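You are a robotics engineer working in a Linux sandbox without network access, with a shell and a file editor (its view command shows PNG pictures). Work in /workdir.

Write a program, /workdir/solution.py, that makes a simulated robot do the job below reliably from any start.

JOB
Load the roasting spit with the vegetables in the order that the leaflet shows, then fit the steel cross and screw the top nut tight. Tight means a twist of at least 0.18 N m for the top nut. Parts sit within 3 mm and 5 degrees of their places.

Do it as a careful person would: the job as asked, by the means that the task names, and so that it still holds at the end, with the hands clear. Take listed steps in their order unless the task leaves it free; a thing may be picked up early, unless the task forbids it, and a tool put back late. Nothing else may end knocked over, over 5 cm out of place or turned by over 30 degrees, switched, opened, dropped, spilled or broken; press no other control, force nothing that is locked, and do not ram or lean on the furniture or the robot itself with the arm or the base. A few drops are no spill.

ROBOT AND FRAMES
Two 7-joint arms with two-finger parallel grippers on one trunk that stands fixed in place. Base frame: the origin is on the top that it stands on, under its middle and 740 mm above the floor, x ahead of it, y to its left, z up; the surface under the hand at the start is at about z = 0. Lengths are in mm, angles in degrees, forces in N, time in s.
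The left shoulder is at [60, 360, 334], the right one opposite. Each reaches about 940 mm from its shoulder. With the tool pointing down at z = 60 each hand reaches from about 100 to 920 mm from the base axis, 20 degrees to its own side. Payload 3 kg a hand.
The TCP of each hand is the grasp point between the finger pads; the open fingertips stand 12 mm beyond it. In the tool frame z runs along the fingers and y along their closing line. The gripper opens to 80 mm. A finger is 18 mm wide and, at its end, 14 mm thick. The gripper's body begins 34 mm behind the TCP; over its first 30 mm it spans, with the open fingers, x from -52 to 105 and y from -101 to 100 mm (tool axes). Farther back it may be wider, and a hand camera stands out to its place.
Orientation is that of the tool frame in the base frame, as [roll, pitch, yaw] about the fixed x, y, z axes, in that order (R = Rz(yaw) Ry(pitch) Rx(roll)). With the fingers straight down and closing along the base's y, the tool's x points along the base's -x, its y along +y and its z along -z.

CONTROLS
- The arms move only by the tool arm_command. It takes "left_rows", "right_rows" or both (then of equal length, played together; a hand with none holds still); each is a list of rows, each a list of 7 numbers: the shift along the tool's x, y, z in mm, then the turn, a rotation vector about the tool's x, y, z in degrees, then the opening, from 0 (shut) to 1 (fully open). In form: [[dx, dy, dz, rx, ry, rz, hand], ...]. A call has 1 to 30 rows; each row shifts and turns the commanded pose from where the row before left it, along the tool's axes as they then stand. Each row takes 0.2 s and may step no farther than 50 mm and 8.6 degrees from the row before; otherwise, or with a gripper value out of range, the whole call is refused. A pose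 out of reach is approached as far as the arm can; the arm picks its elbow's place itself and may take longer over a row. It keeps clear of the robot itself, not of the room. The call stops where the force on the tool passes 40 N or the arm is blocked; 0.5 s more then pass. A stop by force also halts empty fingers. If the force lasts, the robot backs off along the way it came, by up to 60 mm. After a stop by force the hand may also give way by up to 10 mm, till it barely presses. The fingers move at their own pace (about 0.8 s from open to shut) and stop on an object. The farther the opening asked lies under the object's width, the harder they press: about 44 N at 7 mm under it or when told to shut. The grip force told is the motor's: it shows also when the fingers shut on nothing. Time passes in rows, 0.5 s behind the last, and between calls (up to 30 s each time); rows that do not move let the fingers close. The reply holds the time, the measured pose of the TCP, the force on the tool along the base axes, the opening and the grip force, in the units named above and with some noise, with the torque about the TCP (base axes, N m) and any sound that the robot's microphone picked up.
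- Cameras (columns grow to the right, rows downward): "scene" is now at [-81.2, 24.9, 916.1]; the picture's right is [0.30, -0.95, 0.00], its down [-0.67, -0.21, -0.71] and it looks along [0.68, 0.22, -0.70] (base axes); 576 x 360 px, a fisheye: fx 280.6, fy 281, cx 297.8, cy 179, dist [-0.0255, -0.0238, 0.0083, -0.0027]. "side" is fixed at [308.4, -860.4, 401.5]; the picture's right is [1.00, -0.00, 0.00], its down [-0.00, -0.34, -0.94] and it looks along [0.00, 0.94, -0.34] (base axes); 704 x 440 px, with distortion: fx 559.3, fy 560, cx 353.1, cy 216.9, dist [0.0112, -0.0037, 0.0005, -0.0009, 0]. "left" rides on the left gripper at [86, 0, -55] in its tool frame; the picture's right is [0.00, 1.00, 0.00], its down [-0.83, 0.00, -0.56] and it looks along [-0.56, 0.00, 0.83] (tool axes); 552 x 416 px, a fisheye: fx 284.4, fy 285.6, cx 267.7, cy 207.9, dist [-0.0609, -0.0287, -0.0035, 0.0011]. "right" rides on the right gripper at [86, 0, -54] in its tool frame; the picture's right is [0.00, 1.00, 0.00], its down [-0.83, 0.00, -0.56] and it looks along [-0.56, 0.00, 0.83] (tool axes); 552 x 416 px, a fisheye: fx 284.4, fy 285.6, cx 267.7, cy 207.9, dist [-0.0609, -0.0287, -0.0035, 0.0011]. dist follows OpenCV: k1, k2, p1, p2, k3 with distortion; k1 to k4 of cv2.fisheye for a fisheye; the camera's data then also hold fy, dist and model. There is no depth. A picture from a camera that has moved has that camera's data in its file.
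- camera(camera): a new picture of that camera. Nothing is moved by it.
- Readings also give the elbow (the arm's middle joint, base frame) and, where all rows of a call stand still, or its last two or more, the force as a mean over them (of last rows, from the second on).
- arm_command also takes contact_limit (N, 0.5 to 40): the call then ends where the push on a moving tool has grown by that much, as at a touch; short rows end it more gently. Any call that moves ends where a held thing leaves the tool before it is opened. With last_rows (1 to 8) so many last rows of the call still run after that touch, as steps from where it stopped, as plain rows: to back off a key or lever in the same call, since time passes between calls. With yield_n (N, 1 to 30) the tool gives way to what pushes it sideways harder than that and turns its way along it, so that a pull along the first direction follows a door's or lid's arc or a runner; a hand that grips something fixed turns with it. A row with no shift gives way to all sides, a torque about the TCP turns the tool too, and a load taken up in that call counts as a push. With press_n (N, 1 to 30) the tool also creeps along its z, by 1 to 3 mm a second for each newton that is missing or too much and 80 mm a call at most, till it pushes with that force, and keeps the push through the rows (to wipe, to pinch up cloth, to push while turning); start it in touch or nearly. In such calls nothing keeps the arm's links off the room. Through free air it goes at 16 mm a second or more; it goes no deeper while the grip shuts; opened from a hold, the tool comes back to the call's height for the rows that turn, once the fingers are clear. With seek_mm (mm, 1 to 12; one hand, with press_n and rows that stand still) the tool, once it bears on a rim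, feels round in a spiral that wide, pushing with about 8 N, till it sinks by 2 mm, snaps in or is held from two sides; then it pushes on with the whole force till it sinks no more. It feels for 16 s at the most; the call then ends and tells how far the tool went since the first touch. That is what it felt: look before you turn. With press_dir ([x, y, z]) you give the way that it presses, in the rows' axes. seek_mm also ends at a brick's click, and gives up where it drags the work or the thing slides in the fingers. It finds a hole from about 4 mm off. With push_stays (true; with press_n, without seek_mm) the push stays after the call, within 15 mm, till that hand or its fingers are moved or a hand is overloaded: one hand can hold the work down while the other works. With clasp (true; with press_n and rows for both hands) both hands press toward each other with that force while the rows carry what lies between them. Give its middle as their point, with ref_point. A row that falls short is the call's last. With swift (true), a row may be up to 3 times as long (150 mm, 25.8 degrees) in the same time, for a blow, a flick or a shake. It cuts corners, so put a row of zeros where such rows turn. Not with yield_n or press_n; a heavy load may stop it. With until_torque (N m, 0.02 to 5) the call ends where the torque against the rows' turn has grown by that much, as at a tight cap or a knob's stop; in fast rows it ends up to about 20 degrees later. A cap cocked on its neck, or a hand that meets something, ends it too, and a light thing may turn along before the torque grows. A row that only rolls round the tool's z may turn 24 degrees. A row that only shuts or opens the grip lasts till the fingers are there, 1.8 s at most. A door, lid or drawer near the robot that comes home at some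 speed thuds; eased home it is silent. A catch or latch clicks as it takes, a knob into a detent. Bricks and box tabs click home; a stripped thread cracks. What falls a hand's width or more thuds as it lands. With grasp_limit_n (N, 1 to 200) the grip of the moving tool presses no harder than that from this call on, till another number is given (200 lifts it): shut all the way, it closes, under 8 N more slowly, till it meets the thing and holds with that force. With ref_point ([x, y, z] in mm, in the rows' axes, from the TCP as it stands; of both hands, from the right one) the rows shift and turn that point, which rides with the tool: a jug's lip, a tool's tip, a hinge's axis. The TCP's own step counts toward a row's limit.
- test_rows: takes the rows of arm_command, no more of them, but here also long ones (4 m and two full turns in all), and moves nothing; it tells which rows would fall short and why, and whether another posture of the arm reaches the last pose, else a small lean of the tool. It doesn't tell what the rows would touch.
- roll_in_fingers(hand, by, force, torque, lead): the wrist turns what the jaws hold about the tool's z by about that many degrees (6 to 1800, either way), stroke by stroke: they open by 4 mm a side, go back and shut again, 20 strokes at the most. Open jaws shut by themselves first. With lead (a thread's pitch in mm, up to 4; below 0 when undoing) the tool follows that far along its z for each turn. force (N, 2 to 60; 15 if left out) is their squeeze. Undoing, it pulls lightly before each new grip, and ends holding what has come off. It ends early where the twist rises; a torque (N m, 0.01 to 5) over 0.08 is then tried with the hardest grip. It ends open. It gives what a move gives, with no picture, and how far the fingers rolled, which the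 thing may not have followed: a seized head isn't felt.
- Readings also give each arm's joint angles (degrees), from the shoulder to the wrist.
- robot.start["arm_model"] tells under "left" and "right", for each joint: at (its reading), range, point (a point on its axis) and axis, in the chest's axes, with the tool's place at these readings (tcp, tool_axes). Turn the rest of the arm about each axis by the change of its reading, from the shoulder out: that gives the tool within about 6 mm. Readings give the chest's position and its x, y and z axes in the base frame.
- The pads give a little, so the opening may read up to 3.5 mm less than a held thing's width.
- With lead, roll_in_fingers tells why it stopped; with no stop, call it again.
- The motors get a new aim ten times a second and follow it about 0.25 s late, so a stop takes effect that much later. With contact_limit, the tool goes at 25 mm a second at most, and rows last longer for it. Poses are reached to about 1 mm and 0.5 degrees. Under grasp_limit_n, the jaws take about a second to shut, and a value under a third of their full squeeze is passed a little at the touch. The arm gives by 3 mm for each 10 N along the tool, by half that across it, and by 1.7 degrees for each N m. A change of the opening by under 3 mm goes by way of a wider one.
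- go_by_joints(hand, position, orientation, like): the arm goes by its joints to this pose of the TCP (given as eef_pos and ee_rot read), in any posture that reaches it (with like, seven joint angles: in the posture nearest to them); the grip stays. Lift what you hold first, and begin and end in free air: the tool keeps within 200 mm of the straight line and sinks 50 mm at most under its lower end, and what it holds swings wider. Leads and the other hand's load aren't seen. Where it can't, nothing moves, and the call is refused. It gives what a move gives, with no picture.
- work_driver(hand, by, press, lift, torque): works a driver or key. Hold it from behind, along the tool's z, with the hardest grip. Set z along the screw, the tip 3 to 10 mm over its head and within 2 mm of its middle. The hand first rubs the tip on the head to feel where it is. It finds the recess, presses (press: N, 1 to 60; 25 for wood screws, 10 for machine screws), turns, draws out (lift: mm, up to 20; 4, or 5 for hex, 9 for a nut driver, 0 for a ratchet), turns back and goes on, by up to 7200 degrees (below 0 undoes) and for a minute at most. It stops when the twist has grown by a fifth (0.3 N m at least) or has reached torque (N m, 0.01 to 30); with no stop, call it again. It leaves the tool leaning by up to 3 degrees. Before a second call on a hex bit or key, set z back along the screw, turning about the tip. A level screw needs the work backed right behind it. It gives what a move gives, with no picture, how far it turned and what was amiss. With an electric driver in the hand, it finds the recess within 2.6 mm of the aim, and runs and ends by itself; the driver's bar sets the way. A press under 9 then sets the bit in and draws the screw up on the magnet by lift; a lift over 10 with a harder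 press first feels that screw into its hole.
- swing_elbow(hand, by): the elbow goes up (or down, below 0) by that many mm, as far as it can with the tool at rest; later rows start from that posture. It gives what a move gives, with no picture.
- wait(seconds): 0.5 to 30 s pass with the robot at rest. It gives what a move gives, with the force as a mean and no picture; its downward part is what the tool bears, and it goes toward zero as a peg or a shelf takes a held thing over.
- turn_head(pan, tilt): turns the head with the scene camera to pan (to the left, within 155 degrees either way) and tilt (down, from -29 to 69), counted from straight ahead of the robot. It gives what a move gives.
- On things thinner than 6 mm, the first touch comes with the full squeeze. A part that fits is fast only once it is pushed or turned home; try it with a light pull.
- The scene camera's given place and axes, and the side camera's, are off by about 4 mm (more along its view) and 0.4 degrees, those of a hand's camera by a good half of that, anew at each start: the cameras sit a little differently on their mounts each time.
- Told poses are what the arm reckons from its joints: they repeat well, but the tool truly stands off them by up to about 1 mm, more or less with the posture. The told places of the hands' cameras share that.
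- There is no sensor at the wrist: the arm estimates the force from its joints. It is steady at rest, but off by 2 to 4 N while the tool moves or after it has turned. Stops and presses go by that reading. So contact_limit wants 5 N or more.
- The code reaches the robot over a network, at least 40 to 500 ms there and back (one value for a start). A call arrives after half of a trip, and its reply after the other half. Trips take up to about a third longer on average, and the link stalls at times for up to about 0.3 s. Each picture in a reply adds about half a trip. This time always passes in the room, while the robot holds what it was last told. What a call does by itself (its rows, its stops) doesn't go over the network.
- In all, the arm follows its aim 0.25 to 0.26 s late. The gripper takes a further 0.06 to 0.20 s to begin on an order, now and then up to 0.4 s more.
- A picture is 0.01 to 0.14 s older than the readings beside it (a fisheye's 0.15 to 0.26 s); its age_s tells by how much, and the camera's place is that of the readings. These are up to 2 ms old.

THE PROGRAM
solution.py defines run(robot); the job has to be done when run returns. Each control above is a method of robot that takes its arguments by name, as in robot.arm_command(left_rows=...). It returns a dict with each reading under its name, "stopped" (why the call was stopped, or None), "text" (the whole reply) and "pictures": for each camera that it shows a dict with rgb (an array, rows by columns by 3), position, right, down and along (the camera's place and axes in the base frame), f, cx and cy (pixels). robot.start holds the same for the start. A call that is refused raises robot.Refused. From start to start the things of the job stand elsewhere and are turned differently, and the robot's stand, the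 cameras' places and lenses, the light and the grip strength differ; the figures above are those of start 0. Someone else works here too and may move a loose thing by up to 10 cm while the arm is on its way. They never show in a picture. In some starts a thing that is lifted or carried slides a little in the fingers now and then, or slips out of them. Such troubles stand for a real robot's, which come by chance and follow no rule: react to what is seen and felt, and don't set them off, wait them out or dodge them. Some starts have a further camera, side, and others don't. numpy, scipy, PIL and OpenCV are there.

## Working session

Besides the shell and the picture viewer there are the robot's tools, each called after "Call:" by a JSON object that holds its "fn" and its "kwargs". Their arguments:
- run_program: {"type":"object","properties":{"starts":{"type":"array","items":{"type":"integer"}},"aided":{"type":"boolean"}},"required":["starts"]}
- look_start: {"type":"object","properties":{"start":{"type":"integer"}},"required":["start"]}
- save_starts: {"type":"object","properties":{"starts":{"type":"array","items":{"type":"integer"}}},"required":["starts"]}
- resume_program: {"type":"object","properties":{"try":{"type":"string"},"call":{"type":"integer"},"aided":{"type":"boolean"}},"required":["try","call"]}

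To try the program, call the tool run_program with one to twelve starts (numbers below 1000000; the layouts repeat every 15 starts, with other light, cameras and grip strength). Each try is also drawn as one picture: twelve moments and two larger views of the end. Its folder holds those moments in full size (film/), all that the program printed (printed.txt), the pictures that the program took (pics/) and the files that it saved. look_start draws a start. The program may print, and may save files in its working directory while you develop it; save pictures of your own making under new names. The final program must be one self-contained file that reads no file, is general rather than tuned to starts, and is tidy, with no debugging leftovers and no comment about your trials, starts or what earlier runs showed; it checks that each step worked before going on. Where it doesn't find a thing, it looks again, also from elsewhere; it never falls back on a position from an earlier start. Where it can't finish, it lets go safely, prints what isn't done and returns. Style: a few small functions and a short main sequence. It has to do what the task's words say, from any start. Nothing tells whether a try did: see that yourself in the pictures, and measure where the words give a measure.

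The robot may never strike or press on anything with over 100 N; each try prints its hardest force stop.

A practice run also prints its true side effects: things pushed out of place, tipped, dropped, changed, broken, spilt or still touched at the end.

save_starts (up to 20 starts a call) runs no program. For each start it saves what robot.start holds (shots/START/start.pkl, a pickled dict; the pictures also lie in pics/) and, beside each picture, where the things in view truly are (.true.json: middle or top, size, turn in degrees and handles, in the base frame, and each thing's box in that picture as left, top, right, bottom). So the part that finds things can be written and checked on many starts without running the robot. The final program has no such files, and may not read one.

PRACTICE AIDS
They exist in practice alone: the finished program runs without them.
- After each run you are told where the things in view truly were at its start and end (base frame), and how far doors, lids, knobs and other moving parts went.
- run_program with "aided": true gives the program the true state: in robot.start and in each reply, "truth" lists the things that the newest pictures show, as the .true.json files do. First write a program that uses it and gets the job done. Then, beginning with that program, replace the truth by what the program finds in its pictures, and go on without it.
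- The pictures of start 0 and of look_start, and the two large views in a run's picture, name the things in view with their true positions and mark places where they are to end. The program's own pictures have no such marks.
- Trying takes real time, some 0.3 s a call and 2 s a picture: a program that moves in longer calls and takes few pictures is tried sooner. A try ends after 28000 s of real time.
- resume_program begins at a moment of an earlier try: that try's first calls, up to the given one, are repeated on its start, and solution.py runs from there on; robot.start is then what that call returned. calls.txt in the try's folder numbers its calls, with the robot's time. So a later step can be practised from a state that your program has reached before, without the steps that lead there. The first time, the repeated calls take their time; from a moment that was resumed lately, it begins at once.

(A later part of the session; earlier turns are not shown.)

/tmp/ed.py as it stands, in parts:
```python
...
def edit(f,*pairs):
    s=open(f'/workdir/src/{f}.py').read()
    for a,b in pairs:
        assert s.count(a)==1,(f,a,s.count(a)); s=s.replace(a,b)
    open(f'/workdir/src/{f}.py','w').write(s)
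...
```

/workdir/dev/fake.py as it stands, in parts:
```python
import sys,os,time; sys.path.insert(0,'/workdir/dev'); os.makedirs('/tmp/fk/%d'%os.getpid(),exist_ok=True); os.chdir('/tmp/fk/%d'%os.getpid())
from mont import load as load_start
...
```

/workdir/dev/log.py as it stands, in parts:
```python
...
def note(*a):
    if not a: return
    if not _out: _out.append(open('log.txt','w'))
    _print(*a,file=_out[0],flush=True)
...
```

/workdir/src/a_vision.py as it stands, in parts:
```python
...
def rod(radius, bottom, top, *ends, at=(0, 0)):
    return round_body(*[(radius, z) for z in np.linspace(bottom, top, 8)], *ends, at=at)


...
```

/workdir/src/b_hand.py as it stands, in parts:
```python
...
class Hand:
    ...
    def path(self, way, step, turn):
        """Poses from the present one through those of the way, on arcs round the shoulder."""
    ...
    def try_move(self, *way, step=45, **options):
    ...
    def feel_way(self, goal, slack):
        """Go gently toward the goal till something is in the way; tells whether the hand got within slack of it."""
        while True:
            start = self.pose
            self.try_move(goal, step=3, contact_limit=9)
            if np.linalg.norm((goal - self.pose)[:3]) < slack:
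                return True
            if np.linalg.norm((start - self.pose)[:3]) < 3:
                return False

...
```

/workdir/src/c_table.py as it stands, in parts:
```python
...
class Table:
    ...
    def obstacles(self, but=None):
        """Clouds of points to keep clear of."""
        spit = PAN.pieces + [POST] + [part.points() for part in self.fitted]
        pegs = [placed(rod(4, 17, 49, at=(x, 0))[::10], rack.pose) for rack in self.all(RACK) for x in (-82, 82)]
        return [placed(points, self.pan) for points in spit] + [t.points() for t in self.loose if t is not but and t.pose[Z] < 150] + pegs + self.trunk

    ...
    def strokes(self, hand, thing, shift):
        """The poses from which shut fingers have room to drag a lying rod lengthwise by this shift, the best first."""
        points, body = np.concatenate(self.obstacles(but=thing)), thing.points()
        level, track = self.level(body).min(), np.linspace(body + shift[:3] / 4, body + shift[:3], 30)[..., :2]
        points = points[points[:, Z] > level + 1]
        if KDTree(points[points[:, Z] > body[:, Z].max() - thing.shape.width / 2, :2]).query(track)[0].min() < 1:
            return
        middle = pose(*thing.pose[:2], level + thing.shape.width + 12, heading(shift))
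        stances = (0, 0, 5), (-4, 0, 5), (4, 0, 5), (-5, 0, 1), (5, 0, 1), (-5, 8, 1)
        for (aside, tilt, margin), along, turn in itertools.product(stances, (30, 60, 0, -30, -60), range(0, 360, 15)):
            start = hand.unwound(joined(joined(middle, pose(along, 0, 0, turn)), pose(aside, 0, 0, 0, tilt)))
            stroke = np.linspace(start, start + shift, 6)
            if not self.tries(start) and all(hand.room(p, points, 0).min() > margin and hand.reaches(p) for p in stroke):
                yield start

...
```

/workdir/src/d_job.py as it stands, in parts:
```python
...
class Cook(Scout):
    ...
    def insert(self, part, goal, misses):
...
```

```bash
cd /workdir; cat src/d_job.py
```

```text
# ---------------------------------------------------------------- looking round

class Scout:
    """Finds the pan and the loose things with the cameras. One hand works at a time; the other is parked."""

    SPOTS = (20, 300), (20, -240), (0, 0), (-130, 130), (-130, -130), (150, 150), (150, -150), (0, 440), (0, -440)

    def __init__(self, robot):
        self.robot, self.table = robot, Table()
        self.hands = Hand(robot, 'left', self.table), Hand(robot, 'right', self.table)
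        self.hand, self.parked = self.hands
        self.turns = itertools.cycle((0, 45, -45, 90, 20, -70))

    def use(self, hand):
        if hand is not self.hand:
            self.hand.park()
            self.hand, self.parked = hand, self.hand
        if hand.pan is not None and apart(hand.pan, self.table.pan) < 4:
            self.table.pan = hand.pan
        return hand

    def effort(self, hand, p):
        return abs(apart(p, hand.shoulder) - 450) + 100 * (hand is not self.hand)

    def get_bearings(self):
        for hand in self.hands:
            hand.park()
        self.spot_pan()
        for hand, spot in zip(self.hands, self.SPOTS):
            self.use(hand)
            self.measure_pan(calibrate=True)
            self.survey([hand], self.table.pan + pose(*spot), 0, first=True)

    def look_from(self, views):
        """A picture from the first of the views that the arm reaches, or None."""
        hand = self.hand
        for view in views:
            if hand.reaches(view) and self.table.has_room(hand, view) and hand.can_go(*hand.route(view)):
                hand.travel(view)
                return hand.look()
        return None

    def spot_pan(self):
        """Find the pan and the leaflet behind it roughly, with the head's camera."""
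        for pan, tilt in (10, 66), (40, 58), (-20, 58):
            self.robot.turn_head(pan=pan, tilt=tilt)
            self.robot.wait(seconds=0.5)
            if self.table.find_pan(Picture(self.robot.camera(camera='scene')['pictures']['scene'])):
                return
        raise Stuck('the pan is not to be seen')

    def measure_pan(self, calibrate=False):
        """Fit the pan to pictures from several sides and, to calibrate, the mount of the hand's camera too."""
        hand, table, spit = self.hand, self.table, self.table.spit()
        for _ in range(3):
            pictures = [self.look_from(hand.view(table.pan, hand.bearing(table.pan) + yaw, t, aside, above) for t in (tilt, -35, 20))
                        for yaw, tilt, aside, above in ((0, -15, 0, 150), (-65, 0, 50, 0), (60, 0, -50, 0), (140 * hand.mirror, 0, 0, 0))]
            pictures = [picture for picture in pictures if picture]
            for pan in pictures and find(pictures[:1], spit, (around(table.pan, (X, 120, 4), (Y, 120, 4), (YAW, 45, 4)), (X, Y, YAW))):
                fit = calibrated(pictures, spit, pan, hand.measured()) if calibrate else np.r_[pan, pose()]
                fit, quality = refine(pictures, spit, fit, (X, Y, YAW), (4, 2.5, 1.5, 1.5))
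                note('pan', fit, quality, len(pictures))
                if quality > (0.65 if calibrate else PAN.least):
                    table.pan = hand.pan = fit[:6]
                    hand.camera_error = hand.camera_error + fit[6:]
                    return
        raise Setback('the pan cannot be measured')

    def pan_has_moved(self, picture, leeway):
        """Measure the pan anew if it does not show where it was."""
        seen, quality = refine([picture], self.table.spit(), self.table.pan, (X, Y))
        note('pan check', seen - self.table.pan, quality)
        moved = quality < PAN.least / leeway ** 0.5 or apart(seen, self.table.pan) > 1.3 * leeway
        if moved:
            self.measure_pan()
        return moved

    def survey(self, hands, centre, turn, first=False):
        """Look down on a part of the table with the first of the hands that can."""
        for hand in map(self.use, hands):
            picture = self.look_from(hand.view(centre, yaw, tilt, 0 if first else 80 * hand.mirror, 110)
                                     for yaw in (turn, hand.bearing(centre)) for tilt in (-20, 0, -35, 20))
            if picture:
                self.table.update(picture, centre, 260, first)
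                return

    def search(self, shape, everywhere):
        """Look for the missing things of a kind where they were last and, if asked, all round the pan."""
        spots = [thing.pose for thing in self.table.missing(shape) if thing.pose[Z] > 0]
        for centre in spots + [self.table.pan + pose(*spot) for spot in self.SPOTS if everywhere]:
            if self.table.missing(shape):
                self.survey(sorted(self.hands, key=lambda hand: self.effort(hand, centre)), centre, next(self.turns))

    def look_aside(self, thing, grasp):
        """Find an upright thing and its neighbours anew, from beside the planned grasp."""
        hand = self.hand
        views = [hand.view(thing.pose, grasp[YAW] - turn, grasp[TILT], aside) for turn, aside in ((20, 80), (-20, -80), (50, 0), (-50, 0), (0, 0))]
        thing.pictures = [self.look_from(views + [hand.lifted(hover(grasp))]) or hand.look()]
        self.table.update(thing.pictures[0], thing.pose, 130)

    def look_all_round(self, thing):
        """Make out how a thing lies that has tipped over."""
        hand = self.use(min(self.hands, key=lambda hand: self.effort(hand, thing.pose)))
        slants = (0, 15, 0), (60, 0, -140), (-60, 0, 140), (90, -25, -140), (-90, -25, 140), (180, -50, 0)
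        pictures = (self.look_from(hand.view(thing.pose, hand.bearing(thing.pose) + side - turn, tilt, aside, above)
                                   for above in (-80, 0) for turn, tilt, aside in slants) for side in (-90, 0, 90, 180, 45, -45, 70, -70, 20, -20))
        thing.pictures = [self.table.unexplained(picture, but=thing) for picture in itertools.islice(filter(None, pictures), 4)]
        thing.lost = True
        if len(thing.pictures) > 1:
            self.table.pinpoint(thing, thing.pictures)
        note('inspected', thing.pose, thing.lost, len(thing.pictures))

    def is_seated(self, part):
        """Whether a part shows at its place; a thin skewer has to show from two sides."""
        seat, needed = joined(self.table.pan, part.pose), 2 if part.shape is SKEWER else 1
        hands = map(self.use, (self.hand, self.parked))
        pictures = (self.look_from(hand.view(seat, yaw, tilt) for tilt in (0, -20, -35)) for hand in hands for yaw in hand.pose[YAW] + [0, 60, -60, 30])
        free, foot = (X, Y, TILT, ROLL) if part.shape is SKEWER else (X, Y, YAW), pose(0, 0, -part.shape.height / 2)
        for picture in itertools.islice(filter(None, pictures), 2 + needed):
            seen, quality = refine([picture], part.shape, seat, free, (6, 4, 2.5, 1.5))
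            note('seated', part.shape.name, seen - seat, quality, picture.filled(part.shape, seen))
            needed -= quality > 0.32 and picture.filled(part.shape, seen) and apart(joined(seen, foot), seat) < 7
            if not needed:
                break
        return not needed


# ---------------------------------------------------------------- the job

def leaflet():
    """The parts in the leaflet's order, each at its place in the pan's frame."""
    def part(shape, at, foot):
        return Thing(shape, pose(*at, foot + shape.height / 2))

    parts = [part(SLEEVE, (0, 0), PAN_FLOOR)] + [part(SKEWER, socket, PAN_FLOOR) for socket in SOCKETS]
    for layer in range(3):
        for socket, stack in zip(SOCKETS, [(ONION, CARROT, POTATO), (POTATO, CARROT, ONION)] * 2):
            parts.append(part(stack[layer], socket, SOCKET_TOP + sum(shape.height for shape in stack[:layer])))
    sleeve_top = PAN_FLOOR + SLEEVE.height
    return parts + [part(CROSS, (0, 0), sleeve_top), part(NUT, (0, 0), sleeve_top + CROSS.height)]


class Cook(Scout):
    """Fits the parts one by one. A part that cannot be fitted the way it was taken is first set down elsewhere."""

    def fit(self, part):
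        table, thing, misses = self.table, None, 0
        table.tried = []
        for _ in range(30):
            try:
                self.hand.back_off()
                if self.hand.load:
                    thing, misses = self.hand.load, misses + 1
                    self.deliver(part, misses - 1)
                elif thing and apart(thing.pose, joined(table.pan, part.pose)) < 30 and self.is_seated(part):
                    table.loose.remove(thing)
                    table.fitted.append(part)
                    return
                else:
                    thing, misses = None, 0
                    self.pick(*self.choose(part))
            except Setback as setback:
                print(f'{part.shape.name}: {setback}')
        raise Stuck(f'the {part.shape.name} could not be fitted')

    def ways(self, part):
        """The pairs of hand and hold with which a part can be fitted, and the other pairs."""
        ways = [], []
        for hand, held in itertools.product(self.hands, holds(part.shape)):
            ways[not self.table.seatings(hand, part, held)].append((hand, held))
        return ways

    def grasps(self, ways, things):
        """Grasps of the things in these ways, the easiest first."""
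        def effort(option):
            (hand, held), thing = option
            return 20 * abs(held[TILT:]).sum() + self.effort(hand, thing.pose)

        for (hand, held), thing in sorted(itertools.product(ways, things), key=effort):
            yield from ((hand, thing, held, grasp) for grasp in self.table.hand_poses(hand, thing, held)[:3])

    def candidates(self, shape):
        """Groups of things of a kind: the upright ones, then each tipped one, then what a wider search brings."""
        for everywhere in False, True, True, True:
            self.search(shape, everywhere)
            yield [thing for thing in self.table.known(shape) if not tipped(thing.pose)]
            for thing in self.table.known(shape):
                if tipped(thing.pose):
                    self.look_all_round(thing)
                    yield [] if thing.lost else [thing]
                thing.lost = True

    def first_grasp(self, ways, things):
        for hand, thing, held, grasp in self.grasps(ways, things):
            if self.table.tries(grasp) < 3 and self.use(hand).can_go(*hand.route(hover(grasp)), grasp, hand.lifted(grasp)):
                return thing, held, grasp
        return None

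    def choose(self, part):
        for things in filter(None, self.candidates(part.shape)):
            direct, others = self.ways(part)
            choice = self.first_grasp(direct, things) or self.first_grasp(others, things)
            if not choice and fallen_rod(part.shape, things[0].pose):
                self.drag_clear(things[0], direct + others)
                choice = self.first_grasp(itertools.product(self.hands, awkward_holds(part.shape)), things)
            if choice:
                return choice
        raise Stuck(f'no {part.shape.name} is to be found within reach')

    def drag_clear(self, thing, ways):
        """Where there is room to, drag a fallen rod to a place where it can be taken, and begin anew."""
        for length in 30, -30, 60, -60, 100, -100:
            shift = pose(*polar(length, heading(axes(thing.pose)[:, 2])))
            if any(self.grasps(ways, [Thing(thing.shape, thing.pose + 0.85 * shift)])):
                for hand in self.hand, self.parked:
                    for start in itertools.islice(self.table.strokes(hand, thing, shift), 6):
                        if self.use(hand).can_go(*hand.route(start), start + shift, hand.lifted(start + shift)):
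                            note('DRAG', hand.side, thing.pose, start, shift)
                            self.table.tried.append(start)
                            thing.pose = thing.pose + shift
                            hand.drag(start, start + shift)
                            raise Setback('it had to be dragged clear first')

    def pick(self, thing, held, grasp):
        """Close in on a thing with pictures from aside and one from just above it, and take it."""
        hand, table = self.hand, self.table
        note('PICK', thing.shape.name, hand.side, thing.pose, grasp, held)
        table.tried.append(grasp)
        hand.opening = thing.opening()
        if not tipped(thing.pose):
            self.look_aside(thing, grasp)
            grasp = table.adjusted(hand, thing, held, grasp)
        hand.travel(hover(grasp))
        table.pinpoint(thing, [hand.look()] + thing.pictures)
        note('pinpoint', thing.pose, thing.lost)
        hand.take(thing, table.adjusted(hand, thing, held, grasp))

    def deliver(self, part, misses):
        """Fit the held part, or set it down where it can be taken in a better way."""
        hand = self.hand
        if part.shape in RODS and (misses > 1 or abs(hand.held[TILT]) > 20) and self.table.seatings(hand, part, hand.held):
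            hand.show_rod(self.parked)
        seat = hand.first_in_reach(self.table.seatings(hand, part, hand.held))
        rest = hand.first_in_reach(self.rests(part)) if seat is None or misses > 3 else None
        if seat is not None and rest is None:
            self.insert(part, seat, misses)
        else:
            note('SET DOWN', rest)
            self.table.tried.append(hand.grasp if rest is None else rest)
            hand.set_down(self.table.tried[-1])

    def rests(self, part):
        """Poses at which the hand can set its load down so that it can be taken again and fitted, or at least stood up."""
        hand, shape, (ways, others) = self.hand, part.shape, self.ways(part)
        righting = [way for way in others if can_stand(shape, way[1])]
        options = [(hand.pose[YAW] + turn, lean(hand.held), ways) for turn in (0, 120, 240) if can_stand(shape, hand.held)]
        options += [(yaw, 90, ways + righting) for yaw in (0, 90, 45, 135) if shape in RODS + VEGETABLES]
        for yaw, tilt, next_ways in options:
            next_ways = [way for way in next_ways if abs(tilt) - abs(way[1][TILT]) < 55]
            for spot in itertools.islice(self.table.free_spots(hand, Thing(shape, pose(0, 0, 0, yaw, tilt))), 90):
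                if any(self.grasps(next_ways, [Thing(shape, spot)])):
                    yield from self.table.hand_poses(hand, Thing(shape, spot), hand.held)[:1]

    def insert(self, part, goal, misses):
        hand = self.hand
        note('INSERT', part.shape.name, hand.side, goal, hand.held)
        foot = joined(joined(goal, hand.held), pose(0, 0, -part.shape.height / 2))
        hand.travel(raised(goal, mouth(part.shape) + 23 - foot[Z]))
        picture = hand.look()
        if part.shape not in RODS and hand.load_has_slid(picture) or self.pan_has_moved(picture, 1 + misses / 2 + abs(goal[TILT]) / 50):
            return
        self.table.tried.append(goal)
        hand.lower(goal, seek=min(4 + 2 * misses, 10))
        if part.shape is NUT:
            hand.tighten()
        hand.let_go()

    def clear_hands(self):
        hand = self.hand
        with contextlib.suppress(Setback, Stuck, self.robot.Refused):
            if hand.load:
                hand.set_down(hand.grasp)
        with contextlib.suppress(Setback, Stuck, self.robot.Refused):
            if hand.load:
                hand.let_go()
            hand.park()


def run(robot):
    cook, parts = Cook(robot), leaflet()
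    try:
        cook.get_bearings()
        for part in parts:
            cook.fit(part)
        print('Done: the spit is loaded and its nut is tight.')
    except (Setback, Stuck, robot.Refused) as trouble:
        print(f'Stopped: {trouble}. Not fitted:', ', '.join(part.shape.name for part in parts[len(cook.table.fitted):]))
    cook.clear_hands()
```

```bash
cd /workdir; cat src/a_vision.py
```

```text
"""Load the roasting spit as its leaflet shows, fit the steel cross and tighten the top nut.

A pose is [x, y, z, yaw, tilt, roll] in mm and degrees: of a thing's middle, or of a hand's TCP.
A hand with all angles at 0 points down, its camera looking along +x; a tilt below 0 brings the camera on top.
"""
import contextlib
import copy
import itertools
from dataclasses import dataclass, replace

import cv2
import numpy as np
from scipy.optimize import linear_sum_assignment
from scipy.spatial import KDTree
from scipy.spatial.transform import Rotation

X, Y, Z, YAW, TILT, ROLL = range(6)
SAFE = 225  # a TCP at this height clears everything on the table
PLAY = 18   # the fingers open this much wider than a thing


# ---------------------------------------------------------------- geometry and shapes

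def pose(*values):
    return np.r_[values + (0.0,) * 6][:6]


def axes(p):
    return Rotation.from_euler('ZYX', p[..., 3:6] * [1, -1, 1], degrees=True).as_matrix()


def placed(points, p):
    """Points of a thing at one pose, or at each of several."""
    return np.asarray(points, float) @ np.swapaxes(axes(p), -1, -2) + p[..., None, :3]


def pose_of(position, matrix):
    yaw, tilt, roll = np.arctan2(matrix[[1, 2, 2], [0, 0, 1]], [matrix[0, 0], np.hypot(*matrix[:2, 0]), matrix[2, 2]])
    return np.r_[position, np.degrees([yaw, tilt, roll])]


def joined(frame, p):
    """A pose given in a frame, as seen from outside that frame."""
    return pose_of(placed([p[:3]], frame)[0], axes(frame) @ axes(p))


def inverse(p):
    return pose_of(-p[:3] @ axes(p), axes(p).T)


def raised(p, by):
    return p + pose(0, 0, by)


def apart(p, q):
    """Level distance."""
    return np.linalg.norm(p[..., :2] - q[..., :2], axis=-1)


def tipped(p):
    return axes(p)[2, 2] < 0.95


def polar(radius, angle):
    return radius * np.array([np.cos(np.radians(angle)), np.sin(np.radians(angle))])


def heading(vector):
    return np.angle(complex(*vector[:2]), deg=True)


def round_body(*profile, at=(0, 0)):
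    """Points of a body of revolution whose profile is given as (radius, z) pairs."""
    return np.array([[*(at + polar(r, a)), z] for r, z in profile for a in range(0, 360, 6)])


def rod(radius, bottom, top, *ends, at=(0, 0)):
    return round_body(*[(radius, z) for z in np.linspace(bottom, top, 8)], *ends, at=at)


def block(length, width, height):
    """Points on the two level faces of a block."""
    steps = np.linspace(-0.5, 0.5, 31)
    return np.array([[x * length, y * width, z * height] for z in (-0.5, 0.5) for x in steps for y in steps])


@dataclass(eq=False)
class Shape:
    name: str
    width: float        # where the fingers take it
    height: float
    colour: tuple       # lowest and highest hue, saturation and brightness
    pieces: list        # convex clouds of points whose outlines show as edges
    least: float        # the share of the outline that must show
    period: float = 0   # the turn after which it looks the same again; 0 if round
    pinch: float = 0    # how far above its middle the fingers take it

    @property
    def radius(self):
        return apart(np.concatenate(self.pieces), pose()).max()


def vegetable(name, width, flat, height, colour):
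    profile = [(np.sqrt(width ** 2 - (width ** 2 - flat ** 2) * t * t) / 2, t * height / 2) for t in np.linspace(-1, 1, 13)]
    return Shape(name, width, height, colour, [round_body(*profile), round_body(profile[-1]), round_body((4.8, height / 2))], 0.45)


DARK = (-90, 0, 0), (270, 1, 0.45)
BLACK = (-90, 0, 0), (270, 0.4, 0.45)
ANY = (-90, 0, 0), (270, 1, 9)
SOCKETS = [polar(58, a) for a in (45, 135, 225, 315)]   # far left, near left, near right, far right
PAN_FLOOR, SOCKET_TOP, SKEWER_TOP, POST_TOP = 12, 38.2, 162, 176
POST = rod(4, 40, POST_TOP - 3, (2.5, POST_TOP))
PAN = Shape('pan', 198, 0, ANY, [round_body((98.7, 27))] + [round_body((11.1, SOCKET_TOP), at=s) for s in SOCKETS], 0.25, 90)
LEAFLET = Shape('leaflet', 428, 0, ANY, [block(302, 428, 0)], 0.4)
EASEL = replace(LEAFLET, pieces=[block(334, 460, 20)])      # the leaflet with a margin round it
BOARD = Shape('board', 222, 8, ((85, 0.25, 0.05), (145, 1, 9)), [block(296, 222, 8)], 0.35, 180)
RACK = Shape('rack', 60, 34, ((20, 0.35, 0.1), (40, 1, 9)), [block(219.5, 59.7, 34)], 0.5, 180)
SLEEVE = Shape('sleeve', 18, 135, DARK, [rod(9, -67.5, 67.5)], 0.55, pinch=55.5)
SKEWER = Shape('skewer', 6, 150, ANY, [rod(3, -71, 71, (1, -75), (1, 75))], 0.25, pinch=55)
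POTATO = vegetable('potato', 40, 25.2, 38, ((30, 0.3, 0.1), (65, 1, 9)))
CARROT = vegetable('carrot', 31.6, 31.4, 28, ((5, 0.45, 0.1), (36, 1, 9)))
ONION = vegetable('onion', 40, 23.4, 34, ((-60, 0.18, 0.05), (3, 1, 9)))
CROSS = Shape('cross', 28, 19, ANY, [round_body((14, 9.5)), round_body((4.4, 9.5))]
              + [round_body((r, -2.5), at=s) for s in SOCKETS for r in (11, 3.6)]
              + [placed(block(96, 12, 0), pose(0, 0, -3.5, a)) for a in (45, 135)], 0.42, 90, pinch=4.5)
NUT = Shape('nut', 33, 22, BLACK, [round_body((10, -11), (16.5, -5), (16.5, 11))], 0.7, pinch=4)
PADS = Shape('pads', 0, 0, ANY, [placed(block(17, 9.8, 14.8), pose(1.2, y, -2.4)) for y in (45.3, -45.3)], 0.4)     # of an open hand
RODS, VEGETABLES = (SLEEVE, SKEWER), (POTATO, CARROT, ONION)


def fallen_rod(shape, p):
    return shape in RODS and tipped(p)


# ---------------------------------------------------------------- seeing

class Picture:
    """A white-balanced fisheye picture with the strength and direction of its edges."""

    def __init__(self, data):
        self.position = np.array(data['position'], float)
        self.axes = Rotation.from_matrix(np.transpose([data['right'], data['down'], data['along']])).as_matrix()
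        self.focal, self.centre = np.array([data['f'], data['fy']]), np.array([data['cx'], data['cy']])
        self.lens = [*data['dist'][::-1], 1]
        rgb = cv2.GaussianBlur(np.float32(data['rgb']), (0, 0), 0.8)
        grey = rgb.min(axis=2)
        self.rgb = rgb = rgb / np.median(rgb[grey >= np.percentile(grey, 85)], axis=0)
        self.hsv = cv2.cvtColor(rgb + 0.03, cv2.COLOR_RGB2HSV)
        self.hsv[..., 0] = (self.hsv[..., 0] + 90) % 360 - 90
        down, right = np.gradient(rgb, axis=(0, 1))
        edges = ((right + 1j * down) ** 2).sum(axis=2)
        self.edges, self.noise = np.dstack([edges.real, edges.imag]), 10 * np.median(abs(edges))
        grain = sum(e / (abs(e) + self.noise) for e in (edges, cv2.GaussianBlur(self.edges, (0, 0), 1) @ [1, 1j])) / 2
        self.grain = np.pad(grain[1:-1, 1:-1], 1)

    def moved(self, position, camera_axes):
        other = copy.copy(self)
        other.position, other.axes = position, camera_axes
        return other

    def within(self, frame):
        """The same picture with its camera's place given in another frame."""
        return self.moved(placed([self.position], inverse(frame))[0], axes(frame).T @ self.axes)

    def corrected(self, error):
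        """The same picture with its camera shifted and turned along its own axes."""
        return self.moved(self.position + self.axes @ error[:3], self.axes @ axes(error)) if error.any() else self

    def project(self, points):
        """Pixels of points, as complex numbers: column + 1j * row."""
        x, y, z = np.moveaxis(np.float32((points - self.position) @ self.axes), -1, 0)
        off_axis = np.hypot(x, y) + 1e-6
        angle = np.minimum(np.arctan2(off_axis, z), 1.3)
        scale = angle * np.polyval(self.lens, angle ** 2) / off_axis
        return x * scale * self.focal[0] + self.centre[0] + 1j * (y * scale * self.focal[1] + self.centre[1])

    def shows(self, points):
        """Whether the points lie in the part of a hand camera's picture that the fingers leave clear."""
        pixels = self.project(points)
        off_centre = (pixels - complex(*self.centre)) / self.focal[0]
        return np.all((pixels.imag > 0) & (off_centre.imag < 0.26) & (abs(off_centre) < 0.85))

    def facing(self, shape, p):
        """The pieces of a shape that show, and how much they tell: a vegetable shows one cut face at most."""
        if shape not in VEGETABLES:
            return shape.pieces, 1
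        eye = (self.position - p[:3]) @ axes(p)
        if abs(eye[Z]) - shape.height / 2 < 0.25 * np.linalg.norm(eye):
            return shape.pieces[:1], 0.8
        return [piece * np.sign(eye[Z]) for piece in shape.pieces], 1

    def outline(self, shape, p):
        """Points along the outlines of a shape and a step further along each, in the shape's own axes."""
        points, further = [], []
        for piece in self.facing(shape, p)[0]:
            pixels = self.project(placed(piece, p))
            hull = cv2.convexHull(np.float32(np.c_[pixels.real, pixels.imag]), returnPoints=False).ravel()
            hull = np.r_[hull, hull[0]]
            run = np.r_[0, np.cumsum(abs(np.diff(pixels[hull])))]
            stations = np.linspace(0, run[-1], int(4 * run[-1] ** 0.5) + 1, endpoint=False)
            for out, step in (points, 0), (further, 0.3):
                out.append(np.transpose([np.interp(stations + step, run, c) for c in piece[hull].T]))
        return np.array([np.concatenate(points), np.concatenate(further)])

    def trace(self, outline, p):
        """Pixels and normals of an outline."""
        pixels, further = (self.project(placed(points, p)) for points in outline)
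        return pixels, 1j * np.exp(1j * np.angle(further - pixels))

    def follows(self, outline, poses, probes):
        """How well the edges follow an outline at each pose: 1 fully, 0 by chance."""
        pixels, normals = self.trace(outline[:, ::outline.shape[1] // probes + 1], poses)
        return (lookup(self.grain, pixels) * normals.conj() ** 2).real.sum(axis=1) / max(pixels.shape[1], 1)

    def match(self, shape, poses, probes=120):
        """How well the shape shows at each pose."""
        cells = np.rint((poses - np.median(poses, axis=0)) / [150, 150, 150, 30, 30, 30]) @ 40.0 ** np.arange(6)
        scores = np.zeros(len(poses))
        for cell in cells == np.unique(cells)[:, None]:
            usual = poses[cell].mean(axis=0)
            scores[cell] = self.follows(self.outline(shape, usual), poses[cell], probes) * self.facing(shape, usual)[1]
        return scores

    def without(self, clouds, screens):
        """The same picture without the outlines of some clouds of points, and blank where the screens show."""
        shape = replace(PAN, pieces=clouds)
        pixels, normals = self.trace(self.outline(shape, pose()), pose())
        rows, columns = np.indices(self.grain.shape)
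        distance, nearest = KDTree(np.c_[pixels.real, pixels.imag]).query(np.dstack([columns, rows]))
        keep = np.uint8((distance > 5) | (abs(np.angle(self.grain / normals[nearest] ** 2)) > 0.8))
        for screen in map(self.project, screens):
            cv2.fillConvexPoly(keep, cv2.convexHull(np.int32(np.c_[screen.real, screen.imag])), 0)
        other = copy.copy(self)
        other.grain = self.grain * keep
        return other

    def nearest_edges(self, pixels, normals, span):
        """The strongest edge within span pixels along each normal, and its weight."""
        steps = np.arange(-span, span + 0.05, 0.1)
        probes = pixels[:, None] + normals[:, None] * steps
        edges = cv2.remap(self.edges, np.float32(probes.real), np.float32(probes.imag), cv2.INTER_CUBIC)
        strength = np.maximum((edges @ [1, 1j] * normals[:, None].conj() ** 2).real, 0)
        best, peak = steps[strength.argmax(axis=1)], strength.max(axis=1)
        return pixels + normals * best, peak / (peak + self.noise) * (abs(best) < span - 0.05)

    def coloured(self, shape, points):
        """The share of the shape's colour round each point."""
        return lookup(cv2.blur(cv2.inRange(self.hsv, *shape.colour) / 255, (7, 7)), self.project(points))

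    def filled(self, shape, p):
        """Whether the shape's colour fills most of its outline."""
        inner = np.multiply.outer([0.4, 0.6, 0.8], self.outline(shape, p)[0])
        return self.coloured(shape, placed(inner, p)).mean() > 0.5


def lookup(image, pixels):
    rows, columns = image.shape[:2]
    return image[np.clip(np.rint(pixels.imag), 0, rows - 1).astype(int), np.clip(np.rint(pixels.real), 0, columns - 1).astype(int)]


def around(p, *ranges):
    """A grid of poses round p; each range is (coordinate, reach, step)."""
    offsets = [np.zeros(1)] * 6
    for coordinate, reach, step in ranges:
        offsets[coordinate] = step * np.arange(-(reach // step), reach // step + 1)
    return p + np.stack(np.meshgrid(*offsets, indexing='ij'), axis=-1).reshape(-1, 6)


def alongside(p, *ranges):
    """Like around, but the shifts turn with the yaw of each pose."""
    poses = around(pose(0, 0, *p[2:]), *ranges)
    spots = complex(*p[:2]) + poses[:, :2] @ [1, 1j] * np.exp(1j * np.radians(poses[:, YAW]))
    return np.c_[spots.real, spots.imag, poses[:, 2:]]


def refine(pictures, shape, p, free, spans=(4, 2.5, 1.5)):
    """Fit the free coordinates of a pose to the edges; gives the pose and the share of the outline that fits.

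    Six more coordinates behind the pose stand for an error in the camera's mount."""
    select = np.eye(len(p))[list(free)]
    for span in spans:
        seen = []
        for picture in pictures:
            outline = picture.outline(shape, p)
            pixels, normals = picture.corrected(p[6:]).trace(outline, p)
            seen.append((picture, outline[0], normals, *picture.nearest_edges(pixels, normals, span)))
        weights = np.concatenate([s[-1] for s in seen])
        distances = np.concatenate([np.linalg.norm(placed(s[1], p) - s[0].position, axis=1) for s in seen])

        def misfit(change):
            trial = p + change @ select
            return np.concatenate([((picture.corrected(trial[6:]).project(placed(points, trial)) - edges) / normals).real
                                   for picture, points, normals, edges, _ in seen])

        change = robust_fit(misfit, weights, len(select))
        quality = np.mean(weights * (abs(misfit(change)) < np.maximum(1, 200 / distances)))
        p = p + change @ select
    return p, quality * np.mean([picture.facing(shape, p)[1] for picture in pictures])


def calibrated(pictures, shape, p, hand):
    """The pose of a shape followed by the camera's error: the finger pads in the last picture tell its shift, the shape its turn."""
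    p = np.r_[p, pose()]
    for span in 12, 8, 5, 3, 2, 1.5, 1.5:
        p[6:] = refine([pictures[-1].within(hand)], PADS, np.r_[pose(), p[6:]], (6, 7, 8), [span])[0][6:]
        p = refine(pictures, shape, p, (X, Y, YAW, 9, 10, 11), [span])[0]
    return p


def robust_fit(misfit, weights, size):
    """The small change that brings most of the misfits to zero."""
    start, change = misfit(np.zeros(size)), np.zeros(size)
    slopes = np.transpose([(misfit(step) - start) / 0.1 for step in 0.1 * np.eye(size)])
    for scale in np.geomspace(3, 0.4, 12):
        trust = weights / (1 + ((start + slopes @ change) / scale) ** 2)
        change = -np.linalg.solve(slopes.T * trust @ slopes + 0.1 * np.eye(size), slopes.T * trust @ start)
    return change


def fits(pictures, shape, poses, free, most=1):
    """Refine those of the poses at which the shape shows best; gives pairs of pose and quality."""
    def match(some, probes=120):
        return np.mean([picture.match(shape, some, probes) for picture in pictures], axis=0)

    if len(poses) > 30000:
        poses = poses[np.argsort(match(poses, 16))[-10000:]]
    scores, found = match(poses) if len(poses) else [0], []
    while np.max(scores) > 0.15 and len(found) < most + 3:
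        best = poses[scores.argmax()]
        p, quality = refine(pictures, shape, best, free)
        note(*(['R',shape.name,len(pictures),best,round(scores.max(),2)] if fallen_rod(shape, best) else ['      fit', shape.name, len(pictures), p, round(quality, 2), pictures[0].filled(shape, p)] if quality > 0.3 else []))
        found.append((best, scores.max()) if fallen_rod(shape, best) else (p, quality))
        scores[apart(poses, best) < (50 if fallen_rod(shape, best) else 10 + shape.width / 2)] = 0
    return found


def find(pictures, shape, *guesses, most=1):
    """The poses at which the shape shows well enough, the best first.

    Each guess is some poses and their free coordinates; the likeliest guess comes first."""
    ranked = [(0.06 * rank - quality, *p) for rank, guess in enumerate(guesses) for p, quality in fits(pictures, shape, *guess, most)
              if quality > (0.24 + 0.2 / len(pictures) if fallen_rod(shape, p) else shape.least)
              and any(picture.filled(shape, p) for picture in pictures)]
    found = []
    for p in np.reshape(sorted(ranked), (-1, 7))[:, 1:]:
        if all(apart(p, other) > 25 for other in found):
            found.append(p)
    return found[:most]
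```

```bash
cd /workdir; cp -r src old/src_032; python - <<'E'
import sys
sys.path.insert(0,'/workdir/dev'); from ed import *
edit('c_table',("(30, 60, 0, -30, -60), range","(30, 45, 0, -30, -45), range"),("rod(4, 17, 49, at=(x, 0))","rod(4, 17, 55, at=(x, 0))"))
edit('b_hand',("""            self.try_move(goal, step=3, contact_limit=9)
""","""            back = (start - goal) / max(np.linalg.norm((start - goal)[:3]), 4)
            self.try_move(*(goal + back * left for left in (4, 3, 2, 1, 0)), step=3, contact_limit=9)
"""))
edit('a_vision',("(0.24 + 0.2 / len(pictures)","(0.21 + 0.23 / len(pictures)"))
E
cat > final.sh <<'E'
#!/bin/sh
cd /workdir; cat src/a_vision.py src/b_hand.py src/c_table.py src/d_job.py | grep -v '^ *note(' > solution.py; python -m py_compile solution.py; grep -n 'note(' solution.py; wc -l solution.py
E
chmod +x final.sh; ./mk.sh; cd dev; (timeout 550 python fake.py 3 | tail -3) & (SLIP=2,8 timeout 550 python fake.py 3 | tail -3); wait; cat log.py; python -m pyflakes ../solution.py
```

```text
Done: the spit is loaded and its nut is tight.
layout 3 clock 708 lifts 20 cpu 122
   drop onion [422.9 436.8  28.   14.8   0.   52. ]
Done: the spit is loaded and its nut is tight.
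layout 3 clock 880 lifts 23 cpu 210


# ---- development log
import pickle as _pk, time as _tm
np.set_printoptions(precision=1, suppress=True, linewidth=200)
_out=[]
_print=print
def note(*a):
    if not a: return
    if not _out: _out.append(open('log.txt','w'))
    _print(*a,file=_out[0],flush=True)
def print(*a):
    note('PRINT',*a)
    if a[0][0].isupper(): _print(*a)
class _Robot:
    def __init__(s,r): s.r=r; s.start=r.start; s.Refused=r.Refused; s.n=0; s.log=[]; s.t=_tm.time(); s.truth={}
    def __getattr__(s,name):
        def call(**kw):
            r=getattr(s.r,name)(**kw); s.n+=1
            s.log.append((s.n,name,kw,{k:v for k,v in r.items() if k!='pictures'}))
            h=kw.get('hand') or ('left' if 'left_rows' in kw else 'right')
            ex=[l for l in r['text'].split('\n') if not any(w in l.split(':')[0] for w in('clock','eef_pos','ee_rot','_force','mean force','_moment','_width','joint angles','_elbow','chest','head pan','allow a turn'))]
            o={k:v for k,v in kw.items() if 'rows' not in k}
            if h+'_eef_pos' in r: note('   #%d %.0fs/%.0f %s %s'%(s.n,r['clock'],_tm.time()-s.t,name[:4],h[0]),o or '',r[h+'_eef_pos'],r[h+'_ee_rot'],'F',r[h+'_force'],'Mz',r[h+'_moment'][2],'w',r[h+'_gripper_width'],r[h+'_grasp_force'],'q',[round(q) for q in r[h+'_joint angles']],*ex)
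            else: note('   #%d %s'%(s.n,name),o or h,*(ex if name!='camera' else []))
            return r
        return call
_look=Hand.look
def _logged_look(self):
    p=_look(self); self.robot.log.append((self.robot.n,'look',self.side,dict(position=p.position,axes=p.axes,hand=self.measured(),error=self.camera_error,width=self.reading('gripper_width')))); return p
Hand.look=_logged_look
_run=run
def run(robot):
    r=_Robot(robot)
    try: _run(r)
    finally: _pk.dump(r.log,open('log.pkl','wb'))
python3.13: No module named pyflakes
```

```bash
cd /workdir; ./final.sh; cp solution.py old/final_033.py; cp -r src old/src_033
```

```text
1214 solution.py
```

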